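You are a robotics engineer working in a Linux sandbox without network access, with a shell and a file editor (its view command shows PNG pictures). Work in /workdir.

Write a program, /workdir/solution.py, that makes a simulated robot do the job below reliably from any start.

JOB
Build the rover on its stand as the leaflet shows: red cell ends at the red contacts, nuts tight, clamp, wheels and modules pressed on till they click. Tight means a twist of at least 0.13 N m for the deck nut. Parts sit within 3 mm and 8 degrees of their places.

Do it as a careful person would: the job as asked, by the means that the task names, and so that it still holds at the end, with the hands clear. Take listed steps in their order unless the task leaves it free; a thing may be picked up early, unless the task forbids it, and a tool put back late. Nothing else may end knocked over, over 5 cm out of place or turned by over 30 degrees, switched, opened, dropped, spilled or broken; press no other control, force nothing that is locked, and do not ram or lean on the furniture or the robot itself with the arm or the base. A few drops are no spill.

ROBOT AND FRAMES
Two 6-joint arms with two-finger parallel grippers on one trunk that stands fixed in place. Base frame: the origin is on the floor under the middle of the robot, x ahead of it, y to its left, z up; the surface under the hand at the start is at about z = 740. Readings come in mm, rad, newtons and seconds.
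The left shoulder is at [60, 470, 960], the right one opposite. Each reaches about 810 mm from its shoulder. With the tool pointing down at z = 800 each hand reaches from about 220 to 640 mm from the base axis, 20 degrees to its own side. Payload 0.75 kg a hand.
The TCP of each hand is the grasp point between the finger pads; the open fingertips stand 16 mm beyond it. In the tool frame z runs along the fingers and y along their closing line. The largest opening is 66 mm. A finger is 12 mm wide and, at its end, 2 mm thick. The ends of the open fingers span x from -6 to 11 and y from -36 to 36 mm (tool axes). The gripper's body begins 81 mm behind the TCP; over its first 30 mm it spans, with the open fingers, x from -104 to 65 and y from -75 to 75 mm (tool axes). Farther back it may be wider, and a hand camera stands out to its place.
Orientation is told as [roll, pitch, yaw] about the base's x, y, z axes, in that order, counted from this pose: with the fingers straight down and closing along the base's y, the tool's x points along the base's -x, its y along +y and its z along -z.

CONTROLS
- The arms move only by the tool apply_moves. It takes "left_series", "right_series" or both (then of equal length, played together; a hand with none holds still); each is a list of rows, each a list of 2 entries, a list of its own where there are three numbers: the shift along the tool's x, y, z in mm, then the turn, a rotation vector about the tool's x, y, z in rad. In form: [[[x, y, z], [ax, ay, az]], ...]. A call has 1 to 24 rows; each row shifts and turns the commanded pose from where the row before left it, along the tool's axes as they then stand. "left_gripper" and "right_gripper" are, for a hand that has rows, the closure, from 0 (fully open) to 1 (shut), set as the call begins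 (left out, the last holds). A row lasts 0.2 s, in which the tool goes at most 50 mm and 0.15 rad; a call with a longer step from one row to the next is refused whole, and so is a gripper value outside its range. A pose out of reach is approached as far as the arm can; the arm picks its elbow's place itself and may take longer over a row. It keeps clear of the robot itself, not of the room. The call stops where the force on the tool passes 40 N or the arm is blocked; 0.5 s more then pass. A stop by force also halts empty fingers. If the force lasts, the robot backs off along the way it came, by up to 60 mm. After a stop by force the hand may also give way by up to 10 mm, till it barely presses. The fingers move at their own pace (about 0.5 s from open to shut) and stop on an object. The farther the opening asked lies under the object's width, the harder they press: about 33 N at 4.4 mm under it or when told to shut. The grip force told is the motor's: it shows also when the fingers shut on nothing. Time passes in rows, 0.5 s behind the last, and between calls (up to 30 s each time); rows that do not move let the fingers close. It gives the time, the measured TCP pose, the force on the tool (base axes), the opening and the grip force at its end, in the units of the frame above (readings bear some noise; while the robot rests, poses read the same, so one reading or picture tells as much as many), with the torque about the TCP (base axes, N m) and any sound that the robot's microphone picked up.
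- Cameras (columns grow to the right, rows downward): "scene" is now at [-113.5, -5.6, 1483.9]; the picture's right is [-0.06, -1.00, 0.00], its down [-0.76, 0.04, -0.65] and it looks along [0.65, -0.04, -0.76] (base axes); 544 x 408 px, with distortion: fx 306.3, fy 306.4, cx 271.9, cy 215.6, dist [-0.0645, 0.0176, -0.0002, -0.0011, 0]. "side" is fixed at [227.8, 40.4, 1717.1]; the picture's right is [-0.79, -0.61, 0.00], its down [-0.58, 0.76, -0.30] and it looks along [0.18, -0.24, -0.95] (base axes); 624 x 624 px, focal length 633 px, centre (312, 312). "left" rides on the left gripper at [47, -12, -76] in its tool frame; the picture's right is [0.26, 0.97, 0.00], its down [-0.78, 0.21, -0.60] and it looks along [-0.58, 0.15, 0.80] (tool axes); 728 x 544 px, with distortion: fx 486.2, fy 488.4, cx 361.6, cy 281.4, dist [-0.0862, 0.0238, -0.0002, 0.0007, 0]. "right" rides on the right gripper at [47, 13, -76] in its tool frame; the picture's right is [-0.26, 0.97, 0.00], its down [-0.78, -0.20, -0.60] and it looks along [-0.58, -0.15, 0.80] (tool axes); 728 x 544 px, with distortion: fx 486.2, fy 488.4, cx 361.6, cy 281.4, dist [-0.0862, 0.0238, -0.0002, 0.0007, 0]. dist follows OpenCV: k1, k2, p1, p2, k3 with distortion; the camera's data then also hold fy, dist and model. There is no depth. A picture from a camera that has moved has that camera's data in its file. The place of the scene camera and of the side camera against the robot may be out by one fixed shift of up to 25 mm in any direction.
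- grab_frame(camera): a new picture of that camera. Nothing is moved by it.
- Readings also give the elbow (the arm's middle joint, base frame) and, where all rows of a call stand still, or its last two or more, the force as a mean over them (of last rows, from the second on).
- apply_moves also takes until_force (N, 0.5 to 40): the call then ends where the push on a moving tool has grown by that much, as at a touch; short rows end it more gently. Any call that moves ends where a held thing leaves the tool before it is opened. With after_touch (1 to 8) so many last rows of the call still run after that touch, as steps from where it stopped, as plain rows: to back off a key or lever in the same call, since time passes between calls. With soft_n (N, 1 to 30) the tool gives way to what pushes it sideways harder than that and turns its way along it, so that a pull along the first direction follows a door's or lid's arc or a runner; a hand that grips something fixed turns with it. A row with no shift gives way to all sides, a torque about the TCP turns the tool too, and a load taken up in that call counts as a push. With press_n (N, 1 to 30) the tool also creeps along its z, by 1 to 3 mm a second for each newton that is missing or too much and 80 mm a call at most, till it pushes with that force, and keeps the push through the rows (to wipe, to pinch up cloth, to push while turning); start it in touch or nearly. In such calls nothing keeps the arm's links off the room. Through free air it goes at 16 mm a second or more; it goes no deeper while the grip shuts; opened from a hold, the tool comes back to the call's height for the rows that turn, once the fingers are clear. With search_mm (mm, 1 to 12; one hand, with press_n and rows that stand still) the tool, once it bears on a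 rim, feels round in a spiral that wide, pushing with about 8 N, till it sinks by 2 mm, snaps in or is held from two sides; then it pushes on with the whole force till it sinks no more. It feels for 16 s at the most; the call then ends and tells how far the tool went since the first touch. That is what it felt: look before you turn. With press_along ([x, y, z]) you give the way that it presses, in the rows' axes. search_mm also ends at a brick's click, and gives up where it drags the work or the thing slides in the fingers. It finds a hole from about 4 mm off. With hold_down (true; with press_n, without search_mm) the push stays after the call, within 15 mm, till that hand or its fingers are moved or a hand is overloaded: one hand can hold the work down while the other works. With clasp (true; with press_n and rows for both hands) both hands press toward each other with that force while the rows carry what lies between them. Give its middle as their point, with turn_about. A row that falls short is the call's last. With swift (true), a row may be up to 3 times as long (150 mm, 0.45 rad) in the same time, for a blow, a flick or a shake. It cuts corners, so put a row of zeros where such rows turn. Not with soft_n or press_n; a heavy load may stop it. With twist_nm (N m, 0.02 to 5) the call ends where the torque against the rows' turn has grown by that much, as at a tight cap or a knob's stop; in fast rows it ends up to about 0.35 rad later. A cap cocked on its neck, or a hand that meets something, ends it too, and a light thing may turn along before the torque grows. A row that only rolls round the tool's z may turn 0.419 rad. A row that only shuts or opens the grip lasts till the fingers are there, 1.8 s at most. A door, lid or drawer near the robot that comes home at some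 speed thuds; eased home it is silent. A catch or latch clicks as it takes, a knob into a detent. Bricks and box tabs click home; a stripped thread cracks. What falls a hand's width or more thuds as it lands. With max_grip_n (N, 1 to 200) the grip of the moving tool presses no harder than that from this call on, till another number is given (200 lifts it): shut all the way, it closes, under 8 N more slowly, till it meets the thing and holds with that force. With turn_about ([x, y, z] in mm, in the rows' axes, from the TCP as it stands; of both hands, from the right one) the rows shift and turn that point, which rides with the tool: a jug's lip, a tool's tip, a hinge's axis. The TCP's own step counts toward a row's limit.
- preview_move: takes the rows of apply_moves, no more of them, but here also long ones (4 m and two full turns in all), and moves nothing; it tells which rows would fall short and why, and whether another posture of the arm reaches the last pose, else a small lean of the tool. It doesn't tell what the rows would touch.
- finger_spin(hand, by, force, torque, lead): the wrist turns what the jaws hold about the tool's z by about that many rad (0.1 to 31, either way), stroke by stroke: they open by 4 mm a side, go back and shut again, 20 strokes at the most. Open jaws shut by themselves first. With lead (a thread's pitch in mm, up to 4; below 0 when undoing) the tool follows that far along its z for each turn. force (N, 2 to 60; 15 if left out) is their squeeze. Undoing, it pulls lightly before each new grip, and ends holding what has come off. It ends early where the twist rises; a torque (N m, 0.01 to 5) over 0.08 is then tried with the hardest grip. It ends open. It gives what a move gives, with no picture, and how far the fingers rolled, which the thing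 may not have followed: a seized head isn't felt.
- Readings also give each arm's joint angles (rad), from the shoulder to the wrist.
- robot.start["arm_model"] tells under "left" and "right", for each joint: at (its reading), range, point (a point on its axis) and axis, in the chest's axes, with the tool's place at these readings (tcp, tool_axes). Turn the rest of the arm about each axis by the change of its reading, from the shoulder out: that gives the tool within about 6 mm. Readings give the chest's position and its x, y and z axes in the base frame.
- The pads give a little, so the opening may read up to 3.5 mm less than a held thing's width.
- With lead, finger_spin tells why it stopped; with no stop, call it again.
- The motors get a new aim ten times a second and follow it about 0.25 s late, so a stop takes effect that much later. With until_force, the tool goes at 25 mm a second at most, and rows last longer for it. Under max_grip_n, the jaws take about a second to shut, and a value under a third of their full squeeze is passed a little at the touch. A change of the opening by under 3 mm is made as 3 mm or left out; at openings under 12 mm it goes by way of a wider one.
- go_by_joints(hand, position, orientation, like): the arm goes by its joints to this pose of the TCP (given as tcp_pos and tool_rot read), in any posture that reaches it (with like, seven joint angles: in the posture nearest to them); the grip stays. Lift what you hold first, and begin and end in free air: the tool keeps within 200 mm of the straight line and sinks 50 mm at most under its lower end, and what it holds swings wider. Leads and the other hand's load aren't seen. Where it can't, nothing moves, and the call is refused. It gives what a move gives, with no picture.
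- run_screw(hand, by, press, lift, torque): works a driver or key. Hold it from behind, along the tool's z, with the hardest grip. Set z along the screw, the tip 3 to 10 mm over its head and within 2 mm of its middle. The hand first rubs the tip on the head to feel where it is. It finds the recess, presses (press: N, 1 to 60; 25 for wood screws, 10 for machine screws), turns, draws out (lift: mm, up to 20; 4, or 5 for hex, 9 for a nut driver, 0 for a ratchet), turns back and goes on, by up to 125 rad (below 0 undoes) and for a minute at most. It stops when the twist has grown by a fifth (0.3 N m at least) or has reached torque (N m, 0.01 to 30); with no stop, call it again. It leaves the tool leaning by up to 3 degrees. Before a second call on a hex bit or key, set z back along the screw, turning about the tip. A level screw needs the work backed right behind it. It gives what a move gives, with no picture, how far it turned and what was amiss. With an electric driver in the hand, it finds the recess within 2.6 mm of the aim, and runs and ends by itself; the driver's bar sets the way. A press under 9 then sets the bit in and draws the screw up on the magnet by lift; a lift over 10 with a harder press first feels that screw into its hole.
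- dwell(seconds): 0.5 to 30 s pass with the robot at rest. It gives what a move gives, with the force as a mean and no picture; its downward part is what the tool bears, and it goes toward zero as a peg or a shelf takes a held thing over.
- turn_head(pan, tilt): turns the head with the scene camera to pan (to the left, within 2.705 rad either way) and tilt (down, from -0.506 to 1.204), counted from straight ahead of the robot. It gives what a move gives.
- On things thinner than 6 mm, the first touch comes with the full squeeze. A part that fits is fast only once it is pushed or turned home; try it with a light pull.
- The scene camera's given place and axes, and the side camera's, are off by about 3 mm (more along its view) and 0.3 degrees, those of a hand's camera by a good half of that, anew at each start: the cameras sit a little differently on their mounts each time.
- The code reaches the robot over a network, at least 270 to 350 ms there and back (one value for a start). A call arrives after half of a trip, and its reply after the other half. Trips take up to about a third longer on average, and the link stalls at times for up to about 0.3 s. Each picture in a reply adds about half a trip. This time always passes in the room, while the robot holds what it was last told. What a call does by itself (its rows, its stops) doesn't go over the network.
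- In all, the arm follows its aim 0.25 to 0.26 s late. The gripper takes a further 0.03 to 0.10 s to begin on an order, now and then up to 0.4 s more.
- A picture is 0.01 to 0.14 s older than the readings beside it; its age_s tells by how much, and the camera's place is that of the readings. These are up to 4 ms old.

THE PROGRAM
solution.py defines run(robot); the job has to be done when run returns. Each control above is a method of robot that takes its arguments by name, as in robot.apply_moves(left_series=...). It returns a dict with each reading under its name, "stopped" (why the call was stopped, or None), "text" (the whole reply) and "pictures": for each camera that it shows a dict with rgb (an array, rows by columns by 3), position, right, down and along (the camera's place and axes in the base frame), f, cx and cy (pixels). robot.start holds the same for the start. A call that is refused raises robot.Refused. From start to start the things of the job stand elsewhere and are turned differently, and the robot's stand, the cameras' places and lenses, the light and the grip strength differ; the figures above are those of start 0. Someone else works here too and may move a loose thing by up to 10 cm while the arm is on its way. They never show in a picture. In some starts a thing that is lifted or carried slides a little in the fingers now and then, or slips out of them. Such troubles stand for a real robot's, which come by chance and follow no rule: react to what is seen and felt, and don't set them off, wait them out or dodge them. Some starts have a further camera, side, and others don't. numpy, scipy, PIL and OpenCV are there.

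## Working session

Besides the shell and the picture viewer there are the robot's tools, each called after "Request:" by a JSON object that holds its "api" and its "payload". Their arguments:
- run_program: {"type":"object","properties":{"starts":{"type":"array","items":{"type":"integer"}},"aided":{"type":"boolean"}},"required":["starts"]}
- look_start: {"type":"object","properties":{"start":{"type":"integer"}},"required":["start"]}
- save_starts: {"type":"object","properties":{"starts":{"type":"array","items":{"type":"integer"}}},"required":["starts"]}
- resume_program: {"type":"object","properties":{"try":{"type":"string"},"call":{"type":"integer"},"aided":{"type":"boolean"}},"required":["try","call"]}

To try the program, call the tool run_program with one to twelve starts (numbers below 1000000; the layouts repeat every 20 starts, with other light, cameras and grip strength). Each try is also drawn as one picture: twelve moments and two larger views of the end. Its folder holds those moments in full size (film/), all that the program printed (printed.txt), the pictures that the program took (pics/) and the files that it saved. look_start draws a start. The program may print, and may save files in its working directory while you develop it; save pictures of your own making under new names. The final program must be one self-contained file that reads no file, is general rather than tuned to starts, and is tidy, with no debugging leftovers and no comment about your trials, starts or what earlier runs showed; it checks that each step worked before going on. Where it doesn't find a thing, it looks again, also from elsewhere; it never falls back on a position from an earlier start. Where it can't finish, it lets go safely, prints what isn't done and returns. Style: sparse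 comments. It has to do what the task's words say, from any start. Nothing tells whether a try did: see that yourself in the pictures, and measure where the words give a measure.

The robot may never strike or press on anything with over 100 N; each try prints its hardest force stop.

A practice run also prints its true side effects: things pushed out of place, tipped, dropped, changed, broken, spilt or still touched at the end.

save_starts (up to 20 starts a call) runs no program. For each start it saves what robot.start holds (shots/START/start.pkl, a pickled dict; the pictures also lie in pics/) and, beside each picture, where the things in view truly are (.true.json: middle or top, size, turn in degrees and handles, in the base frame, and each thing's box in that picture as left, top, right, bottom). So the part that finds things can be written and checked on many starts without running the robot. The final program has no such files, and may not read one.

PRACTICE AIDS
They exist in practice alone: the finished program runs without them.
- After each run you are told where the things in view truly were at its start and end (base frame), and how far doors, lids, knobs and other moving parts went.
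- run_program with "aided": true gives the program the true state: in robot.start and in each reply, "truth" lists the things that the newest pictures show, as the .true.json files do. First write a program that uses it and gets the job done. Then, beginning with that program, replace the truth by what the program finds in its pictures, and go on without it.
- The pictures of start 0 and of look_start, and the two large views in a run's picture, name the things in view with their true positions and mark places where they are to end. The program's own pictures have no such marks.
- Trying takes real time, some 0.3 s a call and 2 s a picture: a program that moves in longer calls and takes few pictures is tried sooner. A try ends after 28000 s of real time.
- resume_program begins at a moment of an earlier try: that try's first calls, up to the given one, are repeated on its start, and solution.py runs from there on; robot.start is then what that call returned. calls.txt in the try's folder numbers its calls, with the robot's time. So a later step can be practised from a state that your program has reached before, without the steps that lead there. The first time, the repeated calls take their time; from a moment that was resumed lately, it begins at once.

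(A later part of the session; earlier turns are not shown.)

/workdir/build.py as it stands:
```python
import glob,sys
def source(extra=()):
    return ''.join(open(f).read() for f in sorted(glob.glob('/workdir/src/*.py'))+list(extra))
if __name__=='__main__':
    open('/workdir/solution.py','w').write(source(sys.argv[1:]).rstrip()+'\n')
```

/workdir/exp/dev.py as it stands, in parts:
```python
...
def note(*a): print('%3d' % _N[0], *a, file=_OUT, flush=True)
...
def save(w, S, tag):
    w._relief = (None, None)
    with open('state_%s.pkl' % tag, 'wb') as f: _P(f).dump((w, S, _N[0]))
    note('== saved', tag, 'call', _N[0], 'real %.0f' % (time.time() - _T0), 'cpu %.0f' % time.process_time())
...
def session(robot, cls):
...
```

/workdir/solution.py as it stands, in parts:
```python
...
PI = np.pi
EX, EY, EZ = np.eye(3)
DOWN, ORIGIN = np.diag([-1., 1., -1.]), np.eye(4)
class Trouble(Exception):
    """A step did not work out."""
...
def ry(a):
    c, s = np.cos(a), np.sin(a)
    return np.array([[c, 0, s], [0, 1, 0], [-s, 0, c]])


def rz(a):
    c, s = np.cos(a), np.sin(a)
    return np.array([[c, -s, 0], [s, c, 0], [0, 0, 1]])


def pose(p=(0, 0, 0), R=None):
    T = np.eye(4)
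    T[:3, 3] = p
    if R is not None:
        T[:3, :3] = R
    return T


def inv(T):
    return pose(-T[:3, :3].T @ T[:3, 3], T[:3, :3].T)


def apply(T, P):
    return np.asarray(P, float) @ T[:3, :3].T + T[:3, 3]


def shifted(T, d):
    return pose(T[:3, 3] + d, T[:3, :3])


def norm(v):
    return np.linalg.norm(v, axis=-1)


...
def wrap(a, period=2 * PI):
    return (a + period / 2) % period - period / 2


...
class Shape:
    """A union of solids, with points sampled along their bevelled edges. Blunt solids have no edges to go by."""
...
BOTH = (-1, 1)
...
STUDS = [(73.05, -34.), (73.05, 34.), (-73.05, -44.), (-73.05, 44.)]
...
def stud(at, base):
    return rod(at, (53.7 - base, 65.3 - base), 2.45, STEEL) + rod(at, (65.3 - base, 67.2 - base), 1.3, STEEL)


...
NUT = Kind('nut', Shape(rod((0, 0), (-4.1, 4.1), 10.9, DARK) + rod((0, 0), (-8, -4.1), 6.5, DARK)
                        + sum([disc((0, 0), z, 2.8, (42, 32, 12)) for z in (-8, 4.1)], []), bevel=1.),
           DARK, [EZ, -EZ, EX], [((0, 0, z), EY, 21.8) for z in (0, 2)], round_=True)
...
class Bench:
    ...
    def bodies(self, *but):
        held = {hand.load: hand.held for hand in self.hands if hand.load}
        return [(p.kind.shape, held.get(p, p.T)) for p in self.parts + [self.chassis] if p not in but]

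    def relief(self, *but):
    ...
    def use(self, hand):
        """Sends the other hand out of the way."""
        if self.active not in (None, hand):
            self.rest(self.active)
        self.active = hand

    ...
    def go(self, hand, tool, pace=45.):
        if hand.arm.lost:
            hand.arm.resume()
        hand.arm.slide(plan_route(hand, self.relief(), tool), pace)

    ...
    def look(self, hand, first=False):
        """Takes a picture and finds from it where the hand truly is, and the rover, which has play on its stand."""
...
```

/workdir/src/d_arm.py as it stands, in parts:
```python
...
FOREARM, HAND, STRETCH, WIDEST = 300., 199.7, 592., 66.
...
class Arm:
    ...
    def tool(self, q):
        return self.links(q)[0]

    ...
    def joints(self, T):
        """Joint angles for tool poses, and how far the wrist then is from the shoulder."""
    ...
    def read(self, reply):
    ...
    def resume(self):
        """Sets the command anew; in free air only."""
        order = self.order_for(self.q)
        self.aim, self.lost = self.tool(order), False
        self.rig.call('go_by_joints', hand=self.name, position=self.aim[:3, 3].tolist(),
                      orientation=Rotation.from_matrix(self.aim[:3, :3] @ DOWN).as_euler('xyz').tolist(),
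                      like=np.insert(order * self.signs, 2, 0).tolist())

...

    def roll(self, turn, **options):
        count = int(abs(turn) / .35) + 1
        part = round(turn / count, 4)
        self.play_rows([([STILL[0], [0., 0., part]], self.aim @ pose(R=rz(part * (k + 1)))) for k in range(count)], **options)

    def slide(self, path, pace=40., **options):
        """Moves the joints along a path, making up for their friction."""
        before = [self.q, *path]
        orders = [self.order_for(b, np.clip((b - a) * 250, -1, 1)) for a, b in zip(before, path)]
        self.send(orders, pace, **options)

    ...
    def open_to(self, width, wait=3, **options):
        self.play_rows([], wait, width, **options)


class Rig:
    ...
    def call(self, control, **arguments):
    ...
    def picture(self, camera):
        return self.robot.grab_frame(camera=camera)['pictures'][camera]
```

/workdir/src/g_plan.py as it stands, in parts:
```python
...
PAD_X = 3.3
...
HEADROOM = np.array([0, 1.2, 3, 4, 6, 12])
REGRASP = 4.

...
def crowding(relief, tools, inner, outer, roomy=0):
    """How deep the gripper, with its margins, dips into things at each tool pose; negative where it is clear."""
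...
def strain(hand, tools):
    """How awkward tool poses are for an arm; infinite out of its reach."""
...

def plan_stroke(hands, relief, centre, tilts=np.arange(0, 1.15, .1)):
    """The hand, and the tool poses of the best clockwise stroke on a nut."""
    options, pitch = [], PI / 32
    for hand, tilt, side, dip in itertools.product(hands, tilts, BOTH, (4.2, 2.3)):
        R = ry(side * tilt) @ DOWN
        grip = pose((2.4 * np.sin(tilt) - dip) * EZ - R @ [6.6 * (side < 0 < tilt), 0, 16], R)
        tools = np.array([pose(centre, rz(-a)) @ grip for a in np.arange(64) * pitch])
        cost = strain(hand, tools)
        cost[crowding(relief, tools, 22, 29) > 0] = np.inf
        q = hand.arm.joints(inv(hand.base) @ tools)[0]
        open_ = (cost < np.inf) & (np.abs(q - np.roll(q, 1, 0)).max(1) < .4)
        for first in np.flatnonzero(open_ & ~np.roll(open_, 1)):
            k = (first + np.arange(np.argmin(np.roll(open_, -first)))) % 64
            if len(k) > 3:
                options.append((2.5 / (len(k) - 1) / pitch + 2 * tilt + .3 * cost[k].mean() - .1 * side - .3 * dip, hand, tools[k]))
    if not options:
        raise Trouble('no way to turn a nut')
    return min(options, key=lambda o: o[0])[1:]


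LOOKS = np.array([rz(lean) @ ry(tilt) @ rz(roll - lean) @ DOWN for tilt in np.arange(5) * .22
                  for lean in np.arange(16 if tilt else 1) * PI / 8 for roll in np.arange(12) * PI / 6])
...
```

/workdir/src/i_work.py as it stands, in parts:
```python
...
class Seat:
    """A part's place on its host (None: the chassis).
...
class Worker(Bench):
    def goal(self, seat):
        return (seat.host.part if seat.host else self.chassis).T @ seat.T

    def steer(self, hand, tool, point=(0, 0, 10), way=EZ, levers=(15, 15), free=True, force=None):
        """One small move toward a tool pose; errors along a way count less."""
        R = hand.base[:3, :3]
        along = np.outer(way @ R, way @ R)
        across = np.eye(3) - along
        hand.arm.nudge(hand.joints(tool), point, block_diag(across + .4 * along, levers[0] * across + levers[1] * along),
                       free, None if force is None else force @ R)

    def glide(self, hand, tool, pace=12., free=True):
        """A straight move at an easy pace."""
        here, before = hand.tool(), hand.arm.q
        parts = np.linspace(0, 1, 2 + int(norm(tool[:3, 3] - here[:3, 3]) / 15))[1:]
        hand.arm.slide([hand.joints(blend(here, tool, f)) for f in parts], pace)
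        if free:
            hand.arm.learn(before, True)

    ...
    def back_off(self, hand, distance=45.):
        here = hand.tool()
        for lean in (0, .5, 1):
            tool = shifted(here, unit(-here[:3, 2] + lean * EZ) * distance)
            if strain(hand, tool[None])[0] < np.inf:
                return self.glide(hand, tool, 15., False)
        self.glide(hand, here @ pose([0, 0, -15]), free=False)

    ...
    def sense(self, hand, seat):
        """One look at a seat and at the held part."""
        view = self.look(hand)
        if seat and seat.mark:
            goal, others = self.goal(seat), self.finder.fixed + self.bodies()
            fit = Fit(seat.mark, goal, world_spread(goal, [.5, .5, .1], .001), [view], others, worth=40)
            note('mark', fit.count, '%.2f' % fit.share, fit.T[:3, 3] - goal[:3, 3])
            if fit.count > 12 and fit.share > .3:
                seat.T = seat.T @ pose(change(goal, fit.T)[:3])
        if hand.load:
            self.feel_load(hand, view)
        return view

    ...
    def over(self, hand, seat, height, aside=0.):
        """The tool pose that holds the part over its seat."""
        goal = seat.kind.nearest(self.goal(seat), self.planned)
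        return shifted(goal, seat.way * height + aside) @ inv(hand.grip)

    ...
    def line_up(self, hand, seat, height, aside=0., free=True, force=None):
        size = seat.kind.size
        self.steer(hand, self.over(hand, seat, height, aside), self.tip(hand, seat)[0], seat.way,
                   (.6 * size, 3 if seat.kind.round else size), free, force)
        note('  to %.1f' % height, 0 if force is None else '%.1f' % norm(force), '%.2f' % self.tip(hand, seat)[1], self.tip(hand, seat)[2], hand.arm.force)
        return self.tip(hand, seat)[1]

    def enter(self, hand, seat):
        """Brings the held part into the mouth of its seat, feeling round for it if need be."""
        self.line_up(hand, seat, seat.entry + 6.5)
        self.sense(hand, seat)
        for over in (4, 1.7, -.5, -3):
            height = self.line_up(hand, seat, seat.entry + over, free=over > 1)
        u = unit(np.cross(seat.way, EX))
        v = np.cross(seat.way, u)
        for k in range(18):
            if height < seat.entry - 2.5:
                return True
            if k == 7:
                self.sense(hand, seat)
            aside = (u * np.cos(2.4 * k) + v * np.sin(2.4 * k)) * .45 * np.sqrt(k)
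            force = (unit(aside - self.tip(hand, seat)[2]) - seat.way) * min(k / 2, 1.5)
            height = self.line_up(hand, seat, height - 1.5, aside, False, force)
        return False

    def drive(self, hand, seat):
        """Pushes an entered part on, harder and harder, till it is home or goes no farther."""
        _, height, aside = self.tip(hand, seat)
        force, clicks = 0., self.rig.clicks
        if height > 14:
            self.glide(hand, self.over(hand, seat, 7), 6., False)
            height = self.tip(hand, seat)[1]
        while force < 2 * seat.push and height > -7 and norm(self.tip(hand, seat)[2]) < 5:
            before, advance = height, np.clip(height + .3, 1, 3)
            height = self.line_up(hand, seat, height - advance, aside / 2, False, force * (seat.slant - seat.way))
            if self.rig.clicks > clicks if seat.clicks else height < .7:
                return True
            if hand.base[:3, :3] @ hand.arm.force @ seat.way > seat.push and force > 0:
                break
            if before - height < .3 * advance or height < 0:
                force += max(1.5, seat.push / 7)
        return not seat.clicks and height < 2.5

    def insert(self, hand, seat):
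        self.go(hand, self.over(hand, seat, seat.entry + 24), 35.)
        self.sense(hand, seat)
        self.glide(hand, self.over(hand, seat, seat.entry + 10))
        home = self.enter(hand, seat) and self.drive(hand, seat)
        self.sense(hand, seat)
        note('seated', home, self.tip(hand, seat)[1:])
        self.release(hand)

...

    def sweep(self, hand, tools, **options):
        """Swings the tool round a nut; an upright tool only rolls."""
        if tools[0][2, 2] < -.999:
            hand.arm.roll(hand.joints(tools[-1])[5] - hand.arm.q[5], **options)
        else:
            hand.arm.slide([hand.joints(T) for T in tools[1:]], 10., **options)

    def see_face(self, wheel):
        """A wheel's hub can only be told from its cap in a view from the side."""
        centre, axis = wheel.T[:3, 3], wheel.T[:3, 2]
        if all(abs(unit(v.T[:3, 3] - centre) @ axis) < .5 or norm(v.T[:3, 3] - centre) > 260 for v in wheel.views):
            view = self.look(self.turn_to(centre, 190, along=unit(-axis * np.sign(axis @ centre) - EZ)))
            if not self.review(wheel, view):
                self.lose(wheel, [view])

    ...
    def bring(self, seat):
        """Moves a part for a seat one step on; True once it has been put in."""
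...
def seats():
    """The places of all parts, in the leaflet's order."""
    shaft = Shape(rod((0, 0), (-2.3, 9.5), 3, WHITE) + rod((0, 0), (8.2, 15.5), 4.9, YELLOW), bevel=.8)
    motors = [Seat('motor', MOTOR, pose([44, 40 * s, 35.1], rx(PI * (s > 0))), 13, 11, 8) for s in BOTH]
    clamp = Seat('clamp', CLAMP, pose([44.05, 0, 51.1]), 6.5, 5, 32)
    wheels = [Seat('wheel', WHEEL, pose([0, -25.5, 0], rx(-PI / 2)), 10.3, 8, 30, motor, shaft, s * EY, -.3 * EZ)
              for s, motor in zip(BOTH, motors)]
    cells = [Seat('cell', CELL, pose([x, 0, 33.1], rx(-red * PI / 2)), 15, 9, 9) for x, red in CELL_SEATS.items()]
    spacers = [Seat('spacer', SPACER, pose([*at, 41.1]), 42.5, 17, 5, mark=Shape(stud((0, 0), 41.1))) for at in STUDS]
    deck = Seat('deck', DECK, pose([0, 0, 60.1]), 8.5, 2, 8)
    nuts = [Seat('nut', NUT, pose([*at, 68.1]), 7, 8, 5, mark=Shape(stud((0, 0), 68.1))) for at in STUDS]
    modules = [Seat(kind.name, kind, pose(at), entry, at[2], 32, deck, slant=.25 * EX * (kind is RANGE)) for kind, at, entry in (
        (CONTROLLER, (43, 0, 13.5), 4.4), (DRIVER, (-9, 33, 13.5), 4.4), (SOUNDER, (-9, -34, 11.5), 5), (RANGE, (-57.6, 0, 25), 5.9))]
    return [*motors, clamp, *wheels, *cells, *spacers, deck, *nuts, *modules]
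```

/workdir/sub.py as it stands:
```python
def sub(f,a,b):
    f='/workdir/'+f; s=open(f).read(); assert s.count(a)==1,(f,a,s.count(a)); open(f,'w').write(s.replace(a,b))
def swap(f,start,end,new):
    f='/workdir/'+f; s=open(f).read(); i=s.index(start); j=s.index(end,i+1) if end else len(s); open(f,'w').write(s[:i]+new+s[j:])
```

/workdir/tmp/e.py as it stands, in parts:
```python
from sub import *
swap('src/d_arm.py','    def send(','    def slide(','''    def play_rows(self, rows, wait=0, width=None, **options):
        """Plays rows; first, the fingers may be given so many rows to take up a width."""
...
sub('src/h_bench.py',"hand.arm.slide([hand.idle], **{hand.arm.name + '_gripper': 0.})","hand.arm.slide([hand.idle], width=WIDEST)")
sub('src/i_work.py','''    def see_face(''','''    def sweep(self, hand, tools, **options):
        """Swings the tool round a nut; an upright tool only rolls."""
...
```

```bash
cd /workdir; cat src/c_vision.py
```

```text
# ---------------------------------------------------------------- pictures

TONES = np.array([[1 / 3, 1 / 3, 1 / 3], [1., -1, 0], [0, -1, 1.]])


def tones(rgb):
    """Log brightness and two log colour ratios."""
    return np.log(np.asarray(rgb, np.float32) + 14) @ TONES.T.astype(np.float32)


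def sample(image, uv):
    flat = uv.reshape(-1, 2).astype(np.float32)
    rows = np.resize(flat, (len(flat) // 512 + 1, 512, 2))
    out = cv2.remap(image, rows, None, cv2.INTER_LINEAR, borderMode=cv2.BORDER_REPLICATE)
    return out.reshape(-1, *image.shape[2:])[:len(flat)].reshape(*uv.shape[:-1], *image.shape[2:]).astype(np.float32)


class View:
    """A picture; T is its camera's pose in the frame that things are looked for in."""

    def __init__(self, picture):
        self.rgb = cv2.GaussianBlur(np.ascontiguousarray(picture['rgb']), (0, 0), .7)
        self.focal = np.array([picture['f'], picture.get('fy', picture['f'])])
        self.middle = np.array([picture['cx'], picture['cy']])
        self.dist = np.array(picture.get('dist', np.zeros(5)), float)
        axes = np.array([picture['right'], picture['down'], picture['along']]).T
        self.T = pose(picture['position'], Rotation.from_matrix(axes).as_matrix())
        self.free = np.zeros(self.rgb.shape[:2], np.uint8)
        self.free[3:-3, 3:-3] = 1

    def pixel(self, X):
        """Pixels of points given in the camera's axes."""
        z = np.maximum(X[..., 2], 1.)
        x, y = X[..., 0] / z, X[..., 1] / z
        k1, k2, p1, p2, k3 = self.dist
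        r = np.minimum(x * x + y * y, 1.5)
        return np.stack([x * k + 2 * p1 * x * y + p2 * (r + 2 * x * x),
                         y * k + 2 * p2 * x * y + p1 * (r + 2 * y * y)], -1) * self.focal + self.middle

    def project(self, P):
        return self.pixel(apply(inv(self.T), P))

    def rays(self, uv):
        K = np.array([[self.focal[0], 0, self.middle[0]], [0, self.focal[1], self.middle[1]], [0, 0, 1]])
        xy = cv2.undistortPoints(np.asarray(uv, float).reshape(-1, 1, 2), K, self.dist)[:, 0]
        return unit(np.c_[xy, np.ones(len(xy))]) @ self.T[:3, :3].T

    def on_level(self, uv, z):
        d = self.rays(uv)
        return self.T[:3, 3] + d * ((z - self.T[2, 3]) / d[:, 2:])

    def shows(self, uv):
        u, v = np.moveaxis(np.clip(uv, 0, np.array(self.free.shape[::-1]) - 1).round().astype(int), -1, 0)
        return self.free[v, u] > 0


def shaded(scene, which, normal):
    return scene.colour[which] * (.5 + .5 * np.clip(normal[:, 2:], -.2, 1))


class Edges:
    """The visible edge points of one placed shape, each with the like edges that lie near it in a picture."""
    KEPT, FINEST = 4, .28

    def __init__(self, view, shape, T, others, reach, most=900, pitch=4.):
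        eye = view.T[:3, 3]
        P, along, owner, rank, inset = shape.edges(apply(inv(T), eye))
        to_camera = inv(view.T) @ T
        X = apply(to_camera, P)
        stride = np.maximum(1, np.round(pitch * X[:, 2] / view.focal[0] / shape.PITCH))
        keep = np.flatnonzero((X[:, 2] > 20) & (rank % stride == 0) & view.shows(view.pixel(X)))
        keep = keep[np.linspace(0, len(keep) - 1, min(len(keep), int(2.5 * most))).astype(int)]
        P, along, owner, inset = P[keep], along[keep], owner[keep], inset[keep]
        sight = apply(T, P) - eye
        far = norm(sight)
        side = np.cross(unit(sight), along @ T[:3, :3].T)
        good = norm(side) > .3
        side = unit(side) * (far / view.focal[0])[:, None]
        scene = Scene([(shape, T)] + list(others))
        thin = shape.kind[owner] == LINE
        on_own, colours = thin, []
        for s in (-.35, .35, -.9, .9):
            hit, which, normal = scene.cast(eye, unit(sight + s * side))
            own = (which >= 0) & (scene.body[which] == 0) & (scene.index[which] == owner)
            good &= own | (hit > far - (1.5 if abs(s) < .5 else 6))
            on_own = on_own | own & (abs(s) < .5)
            colours.append(tones(shaded(scene, which, normal)))
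        expect = np.where(thin[:, None], tones(shape.colour[owner]), colours[3]) - colours[2]
        good &= on_own & (norm(expect) > .1)
        keep = np.flatnonzero(good)
        keep = keep[np.linspace(0, len(keep) - 1, min(len(keep), most)).astype(int)]
        self.points, self.owner, thin, self.expect = (P + inset)[keep], owner[keep], thin[keep], expect[keep]
        X = apply(to_camera, self.points)
        self.uv = view.pixel(X)
        slope = np.stack([view.pixel(X + .01 * axis) - self.uv for axis in to_camera[:3, :3].T], -1) / .01
        tangent = unit(np.einsum('nij,nj->ni', slope, along[keep]))
        self.normal = np.c_[-tangent[:, 1], tangent[:, 0]]
        self.normal *= np.sign(np.einsum('ni,nij,nj->n', self.normal, slope, side[keep] @ T[:3, :3]))[:, None]
        coarse = np.maximum(1, self.FINEST * view.focal[0] / X[:, 2:])
        pull = np.einsum('ni,nij->nj', self.normal / coarse, slope)
        self.normal *= coarse
        self.J = np.c_[pull, np.cross(self.points, pull)]
        self._search(view, tangent, thin, reach)

    def _search(self, view, tangent, thin, reach):
        s = np.arange(-reach - 4, reach + 5)
        across = self.uv[:, None] + s[:, None] * self.normal[:, None]
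        rgb = sum(sample(view.rgb, across + k * tangent[:, None]) for k in (-1.5, 0, 1.5)) / 3
        tone = tones(rgb)

        def filtered(v):
            rise = v[:, 4:-2] - v[:, 2:-4] + .5 * (v[:, 5:-1] - v[:, 1:-5])
            return np.where(thin[:, None, None], 2 * v[:, 3:-3] - v[:, 6:] - v[:, :-6], rise)
        seen, plain = filtered(tone), filtered(rgb)
        size = norm(self.expect)[:, None]
        match = (seen * self.expect[:, None]).sum(2) / size
        mid = match[:, 1:-1]
        alike = np.maximum(mid, 0) / (norm(seen[:, 1:-1]) + 1e-6)
        merit = alike ** 2 * mid ** 2 / (mid ** 2 + (.04 + .15 * np.minimum(size, 1)) ** 2)
        merit *= (mid >= match[:, :-2]) & (mid > match[:, 2:]) & view.shows(across[:, 4:-4])
        best = np.argsort(-merit, 1)[:, :self.KEPT]
        self.merit = np.take_along_axis(merit, best, 1)
        rows = np.arange(len(best))[:, None]
        a, b, c = ((plain[rows, best + k] * plain[rows, best + 1]).sum(2) for k in range(3))
        self.offset = best - reach + np.clip((a - c) / np.minimum(2 * (a - 2 * b + c), -1e-6), -.9, .9)


class Fit:
    """Pose of a shape that agrees best with the pictures, starting from T with covariance cov (its own axes).

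    The edge points together count for no more than `worth` independent ones.
    """
    NOISE = 1.6

    def __init__(self, shape, T, cov, views, others=(), tries=1200, most=900, worth=1e4):
        self.T, start = T, T
        stiff = np.linalg.inv(cov)
        self.info, self.count, self.score, self.share = np.zeros((6, 6)), 0, 0., 0.
        for first in (True, False, False):
            sets = [Edges(v, shape, self.T, others, 5, most) for v in views]
            J = np.vstack([e.J for e in sets])
            if len(J) < 8:
                return
            reach = int(np.clip(2.5 * np.sqrt(np.percentile(((J @ cov) * J).sum(1), 70)), 5, 36))
            if first and reach > 5:
                sets = [Edges(v, shape, self.T, others, reach, most) for v in views]
            offset, merit = np.vstack([e.offset for e in sets]), np.vstack([e.merit for e in sets])
            before, excess = change(start, self.T), max(1, len(J) / worth)
            seeds = self._seeds(J, offset, merit, cov, reach, tries) if first else [np.zeros(6)]
            results = [self._settle(J, offset, merit, stiff * excess, before, d, first) for d in seeds]
            self.score, d, weight = max(results, key=lambda r: r[0])
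            self.T = self.T @ step(d)
            self.info = J.T @ (J * weight[:, None]) / self.NOISE ** 2 / max(excess, len(J) / 120)
            self.count, self.share = len(J), weight.mean()
            if not first and np.percentile(np.abs(J @ d), 90) < 1:
                break

    @staticmethod
    def _seeds(J, offset, merit, cov, reach, tries):
        few = np.linspace(0, len(J) - 1, min(len(J), 300)).astype(int)
        grid = np.arange(-reach - 1, reach + 2)
        table = (merit[few, :, None] * np.exp(-.5 * ((grid - offset[few, :, None]) / (1 + reach / 10)) ** 2)).max(1)
        table[:, [0, -1]] = 0
        z = np.random.default_rng(0).normal(size=(tries, 6)) * np.linspace(0, 1.3, tries)[:, None] ** .3
        d = z @ np.linalg.cholesky(cov).T
        moved = J[few] @ d.T
        score = np.take_along_axis(table, np.clip(moved.round().astype(int) + reach + 1, 0, len(grid) - 1), 1).sum(0)
        seeds = [np.zeros(6)]
        for _ in range(7):
            k = score.argmax()
            seeds.append(d[k])
            score[np.abs(moved - moved[:, k:k + 1]).mean(0) < 1 + reach / 12] = -1
        return seeds

    def _settle(self, J, offset, merit, stiff, before, d, wide):
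        for width in (3.5, 2.8, 2.2, 1.7, 1.3, 1., 1.) if wide else (1.5, 1.2, 1., .9, .9):
            miss = offset - (J @ d)[:, None]
            like = merit / (1 + (miss / width) ** 2 / 2) ** 2
            pick = like.argmax(1)[:, None]
            weight, aim = np.take_along_axis(like, pick, 1)[:, 0], np.take_along_axis(offset, pick, 1)[:, 0]
            w = weight / (self.NOISE * width) ** 2
            d = np.linalg.solve(J.T @ (J * w[:, None]) + stiff, J.T @ (w * aim) - stiff @ before)
        return weight.sum() - (d + before) @ stiff @ (d + before) * .5, d, weight


def misfit(seen, expected, hue=.06, darker=.36, brighter=.2):
    """How badly tones agree with the expected ones."""
    d = seen - expected
    off = (d[..., 1] ** 2 + d[..., 2] ** 2) / (hue + .2 * norm(expected[..., 1:])) ** 2
    return np.log1p((off + (d[..., 0] / np.where(d[..., 0] < 0, darker, brighter)) ** 2) / 2)


def unlikeness(seen, rgb, white):
    """Misfit of tones with a colour that may be paled by glare, or mirror the light if it is bright."""
    rgb = np.asarray(rgb, np.float32)
    plain, pale, mirror = (misfit(seen, tones(np.minimum(c, white)))
                           for c in (rgb, rgb + 34, rgb * np.where(rgb[..., :1] > 150, 2.3, .7)))
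    return np.minimum(np.minimum(plain, 2.5), .15 + np.minimum(pale, mirror))


def skin(shape, T, eye, n=16):
    """Points of a placed shape that an eye sees, their colours, and the area that each stands for."""
    R = swing(EZ, T[:3, 3] - eye)
    X = (apply(T, shape.hull) - eye) @ R
    flat = X[:, :2] / np.maximum(X[:, 2:], 1)
    low, size = flat.min(0), np.ptp(flat, axis=0)
    grid = (np.indices((n, n)).reshape(2, -1).T + .5) / n * size + low
    rays = unit(np.c_[grid, np.ones(n * n)]) @ R.T
    scene = Scene([(shape, T)])
    reach, which, normal = scene.cast(eye, rays)
    met = which >= 0
    return ((eye + rays * reach[:, None])[met], shaded(scene, which, normal)[met],
            size.prod() * (norm(T[:3, 3] - eye) / n) ** 2)


def rough_fit(shape, cov, view):
    """Where near the origin the grey, green and blue of a large shape agree best with a picture."""
    P, expected, _ = skin(shape, np.eye(4), view.T[:3, 3] * [1, 1, 0] + [0, 0, 2000], 130)
    rng, seen, expected = np.random.default_rng(0), tones(view.rgb), tones(expected)
    chance = norm(view.project(P) - view.middle) < 1.2 * norm(view.middle)
    chances = [(norm(expected - tones(colour)) < .05) * (chance + .01) for colour in (GREY, GREEN, BLUE)]
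    keep = np.concatenate([rng.choice(len(P), count, p=p / p.sum()) for p, count in zip(chances, (300, 200, 150))])
    P, expected, stiff, middle = P[keep], expected[keep], np.linalg.inv(cov), np.zeros(6)
    for count in [3000] + [400] * 10:
        d = rng.multivariate_normal(middle, cov, count)
        uv = view.project(P @ Rotation.from_rotvec(d[:, 3:]).as_matrix().transpose(0, 2, 1) + d[:, None, :3])
        tone, shown = sample(seen, uv), view.shows(uv)
        white = ((tone - expected) * shown[..., None]).sum(1, keepdims=True) / (shown.sum(1)[:, None, None] + 1)
        merit = .8 - misfit(tone - white, expected, .12, .5, .3)
        score = (merit * shown).sum(1) - ((d @ stiff) * d).sum(1)
        best = d[np.argsort(-score)[:20]]
        middle, cov = best[:5].mean(0), .15 * cov + 1.2 * np.cov(best.T)
    return step(middle), score.max() / len(P)
```

```bash
cd /workdir; cat > tmp/ed.py <<'E'
from sub import *
swap('src/g_plan.py','def plan_stroke','LOOKS =','''def plan_stroke(hands, relief, centre, tilts=np.arange(0, 1.15, .1)):
    """The hand, and the tool poses of the best clockwise stroke on a nut."""
    options, count = [], round(2 * PI / STRIDE)
    for hand, tilt, side, dip in itertools.product(hands, tilts, BOTH, (4.2, 2.3)):
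        R = ry(side * tilt) @ DOWN
        grip = pose((2.4 * np.sin(tilt) - dip) * EZ - R @ [PAD_X - side * min(11 * tilt, PAD_X), 0, 16], R)
        tools = np.array([pose(centre, rz(-a)) @ grip for a in np.arange(count) * STRIDE])
        cost = strain(hand, tools)
        cost[crowding(relief, tools, 22, 29) > 0] = np.inf
        q = hand.arm.joints(inv(hand.base) @ tools)[0]
        open_ = (cost < np.inf) & (np.abs(q - np.roll(q, 1, 0)).max(1) < .45)
        for first in np.flatnonzero(open_ & ~np.roll(open_, 1)):
            k = (first + np.arange(np.argmin(np.roll(open_, -first)))) % count
            if len(k) > 3:
                options.append((2.5 / (len(k) - 1) / STRIDE + 2 * tilt + .3 * cost[k].mean() - .1 * side - .3 * dip, hand, tools[k]))
    if not options:
        raise Trouble('no way to turn a nut')
    return min(options, key=lambda o: o[0])[1:]


''')
sub('src/g_plan.py','REGRASP = 4.','REGRASP, STRIDE = 4., PI / 28')
swap('src/d_arm.py','    def roll(','    def slide','')
swap('src/i_work.py','    def sweep(','    def see_face','''    def stroke(self, hand, tools, grip):
        """Turns a nut along the tool poses and goes back; tells the wrist's twist and how far the fingers strayed."""
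        arm, pad = hand.arm, (PAD_X, 0, 13)

        def stray(tool):
            return norm(apply(hand.tool(), pad) - apply(tool, pad))
        for _ in range(4):
            if stray(tools[0]) > 1.1:
                self.steer(hand, tools[0], pad)
        path = [hand.joints(T) for T in tools]
        first = stray(tools[0])
        arm.slide(path[1:], 10., wait=5, width=0, max_grip_n=grip)
        twist, strayed, width = arm.torque[5] / tools[0][2, 2], stray(tools[-1]), arm.width
        note('stroke', len(tools) - 1, grip, 'start %.1f' % first, apply(hand.tool(), pad) - apply(tools[-1], pad), 'twist %.3f w %.1f' % (twist, width), arm.force, arm.torque)
        arm.slide(path[-2::-1], 10., wait=3, width=29)
        return twist, strayed, width

''')
sub('src/i_work.py',"nuts = [Seat('nut', NUT, pose([*at, 68.1]), 7, 8, 5, mark=Shape(stud((0, 0), 68.1))) for at in STUDS]","nuts = [Seat('nut', NUT, pose([*at, 73.1]), 2.2, 8, 3, mark=Shape(stud((0, 0), 73.1))) for at in STUDS]")
sub('src/i_work.py',"            if height < seat.entry - 2.5:","            if height < max(seat.entry - 2.5, .8):")
sub('src/i_work.py',"""        for over in (4, 1.7, -.5, -3):
            height = self.line_up(hand, seat, seat.entry + over, free=over > 1)""","""        for over in (4, 1.7, -.5, -3):
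            height = self.line_up(hand, seat, max(seat.entry + over, -.3), free=over > 1)""")
sub('src/i_work.py',"goal, others = self.goal(seat), self.finder.fixed + self.bodies()\n","goal, others = self.goal(seat), self.bodies(self.chassis, seat.host and seat.host.part)\n")
sub('src/i_work.py',"""        self.go(hand, self.over(hand, seat, seat.entry + 24), 35.)
        self.sense""","""        tool = self.over(hand, seat, seat.entry + 24)
        self.go(hand, tool @ pose([-10 * (seat.kind is NUT), 0, 0]), 35.)
        self.sense""")
sub('src/i_work.py',"""        force, clicks = 0., self.rig.clicks
""","""        force, clicks = 0., self.rig.clicks
        if height < .8 and not seat.clicks:
            return True
""")
E
python3 - <<'E'
import sys; sys.path.insert(0,'/workdir'); exec(open('/workdir/tmp/ed.py').read())
E
cat > exp/r3.py <<'E'
def truths(w, y):
    w.rig.picture('scene')
    return [(t['centre'], t['yaw'], t['tilt']) for t in w.rig.robot.truth or [] if 'nut' in t['name'] and t['centre'][2] > 790 and abs(t['centre'][1] + 140 - y) < 6]
def run(robot):
    try:
        w, S, cfg = session(robot, Worker)
        for i in (10, 11, 12, 13, 14, 15): w.bring(S[i]); save(w, S, i)
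        for i, tilts in ((13, [.6]), (14, [.9]), (15, [.3]), (12, [0.])):
          try:
            seat = S[i]; part = seat.part; centre = w.goal(seat)[:3, 3] - 5 * EZ
            hand, tools = plan_stroke(w.hands, w.relief(part), centre, tilts); arm = hand.arm
            note('NUT', i, len(tools), tools[0][:3, 2], truths(w, centre[1])); w.use(hand)
            w.go(hand, shifted(tools[0], 35 * EZ)); w.look(hand)
            arm.open_to(29, 1); w.glide(hand, shifted(tools[0], 12 * EZ))
            turned = 0.
            while turned < 37.3:
                n = min(len(tools) - 1, int((37.5 - turned) / STRIDE) + 1)
                w.stroke(hand, [shifted(T, EZ * max(4 - .127 * (turned + k * STRIDE), 0)) for k, T in enumerate(tools[:n + 1])], 8)
                turned += n * STRIDE
                if turned < 8 or turned > 33: note('   ', '%.1f' % turned, truths(w, centre[1]))
            last, stalls = None, 0
            for k in range(30):
                w.stroke(hand, tools[:5], [16, 16, 20, 20, 25, 25, 33, 33, 200, 200][stalls])
                t = truths(w, centre[1]); note('   ', t)
                if t and last is not None and abs(wrap(np.radians(t[0][1] - last))) < .25 or stalls: stalls += 1
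                if t: last = t[0][1]
                if stalls > 9: break
            if i == 12:
                for torque in (.2, .3, .45, .7, 1.2):
                    r = w.rig.call('finger_spin', hand=arm.name, by=2., force=30, torque=torque, lead=.8)
                    note('spin', torque, r['text'][:400].replace('\n', ' | '), truths(w, centre[1]))
                arm.resume()
            w.back_off(hand); part.T = pose(centre); arm.open_to(WIDEST); save(w, S, 'n%d' % i)
          except Stopped:
            note(traceback.format_exc()); arm.open_to(35); w.back_off(hand)
    except Exception: note(traceback.format_exc())
E
python3 build.py exp/dev.py exp/r3.py; python3 -c "
import ast;ast.parse(open('/workdir/solution.py').read())"; cat exp/cfg.json
```

```text
{"resume":["020_start9","9"]}
```

Request:
{"api": "resume_program", "payload": {"try": "020_start9", "call": 398, "aided": true}}

```text
start 9: the program ran to its end; ended at 2394 s after 690 calls; force stops 0; side effects: none; picture: runs/024_start9/film.png
truly, at the start (base frame, mm): gear motor middle [396.0, 9.0, 759.0], turned 167.0 degrees; rover cell middle [476.0, 10.0, 757.0], turned 13.0 degrees; gear motor middle [396.0, -289.0, 759.0], turned 13.0 degrees; rover cell middle [516.0, 10.0, 757.0], turned -167.0 degrees; deck spacer middle [535.0, -352.0, 765.0], turned -50.0 degrees; deck spacer middle [421.0, -536.0, 757.0], turned 98.0 degrees; deck spacer middle [497.0, -356.0, 765.0], turned -162.0 degrees; deck spacer middle [398.0, -500.0, 757.0], turned -52.0 degrees; rover deck middle [433.0, 135.0, 772.0], turned -90.0 degrees; rover wheel middle [322.0, 2.0, 774.0], turned 69.0 degrees; rover wheel middle [322.0, -282.0, 774.0], turned 114.0 degrees; motor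 clamp middle [516.0, -281.0, 753.0], turned -49.0 degrees; deck nut middle [338.0, -389.0, 754.0], turned 6.0 degrees; deck nut middle [393.0, -408.0, 754.0], turned -38.0 degrees; deck nut middle [277.0, -333.0, 754.0], turned 11.0 degrees; deck nut middle [290.0, -409.0, 754.0], turned 85.0 degrees
truly, at the end (base frame, mm): gear motor middle [436.0, -94.0, 783.0], turned 91.0 degrees; rover cell middle [388.0, -144.0, 781.0], turned -180.0 degrees; gear motor middle [437.0, -192.0, 783.0], turned 1.0 degrees; rover cell middle [351.0, -144.0, 781.0], turned 0.0 degrees; deck spacer middle [481.0, -109.0, 789.0], turned -7.0 degrees; deck spacer middle [335.0, -100.0, 789.0], turned 46.0 degrees; deck spacer middle [482.0, -177.0, 789.0], turned -123.0 degrees; deck spacer middle [336.0, -187.0, 789.0], turned 156.0 degrees; rover deck middle [408.0, -143.0, 818.0], turned -90.0 degrees; rover wheel middle [452.0, -78.0, 783.0], turned 175.0 degrees; rover wheel middle [452.0, -233.0, 756.0], turned 101.0 degrees; motor clamp middle [453.0, -143.0, 799.0], turned 91.0 degrees; deck nut middle [336.0, -188.0, 815.0], turned 79.0 degrees; deck nut middle [482.0, -177.0, 815.0], turned -84.0 degrees; deck nut middle [481.0, -109.0, 815.0], turned 137.0 degrees; deck nut middle [335.0, -100.0, 815.0], turned 156.0 degrees
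```

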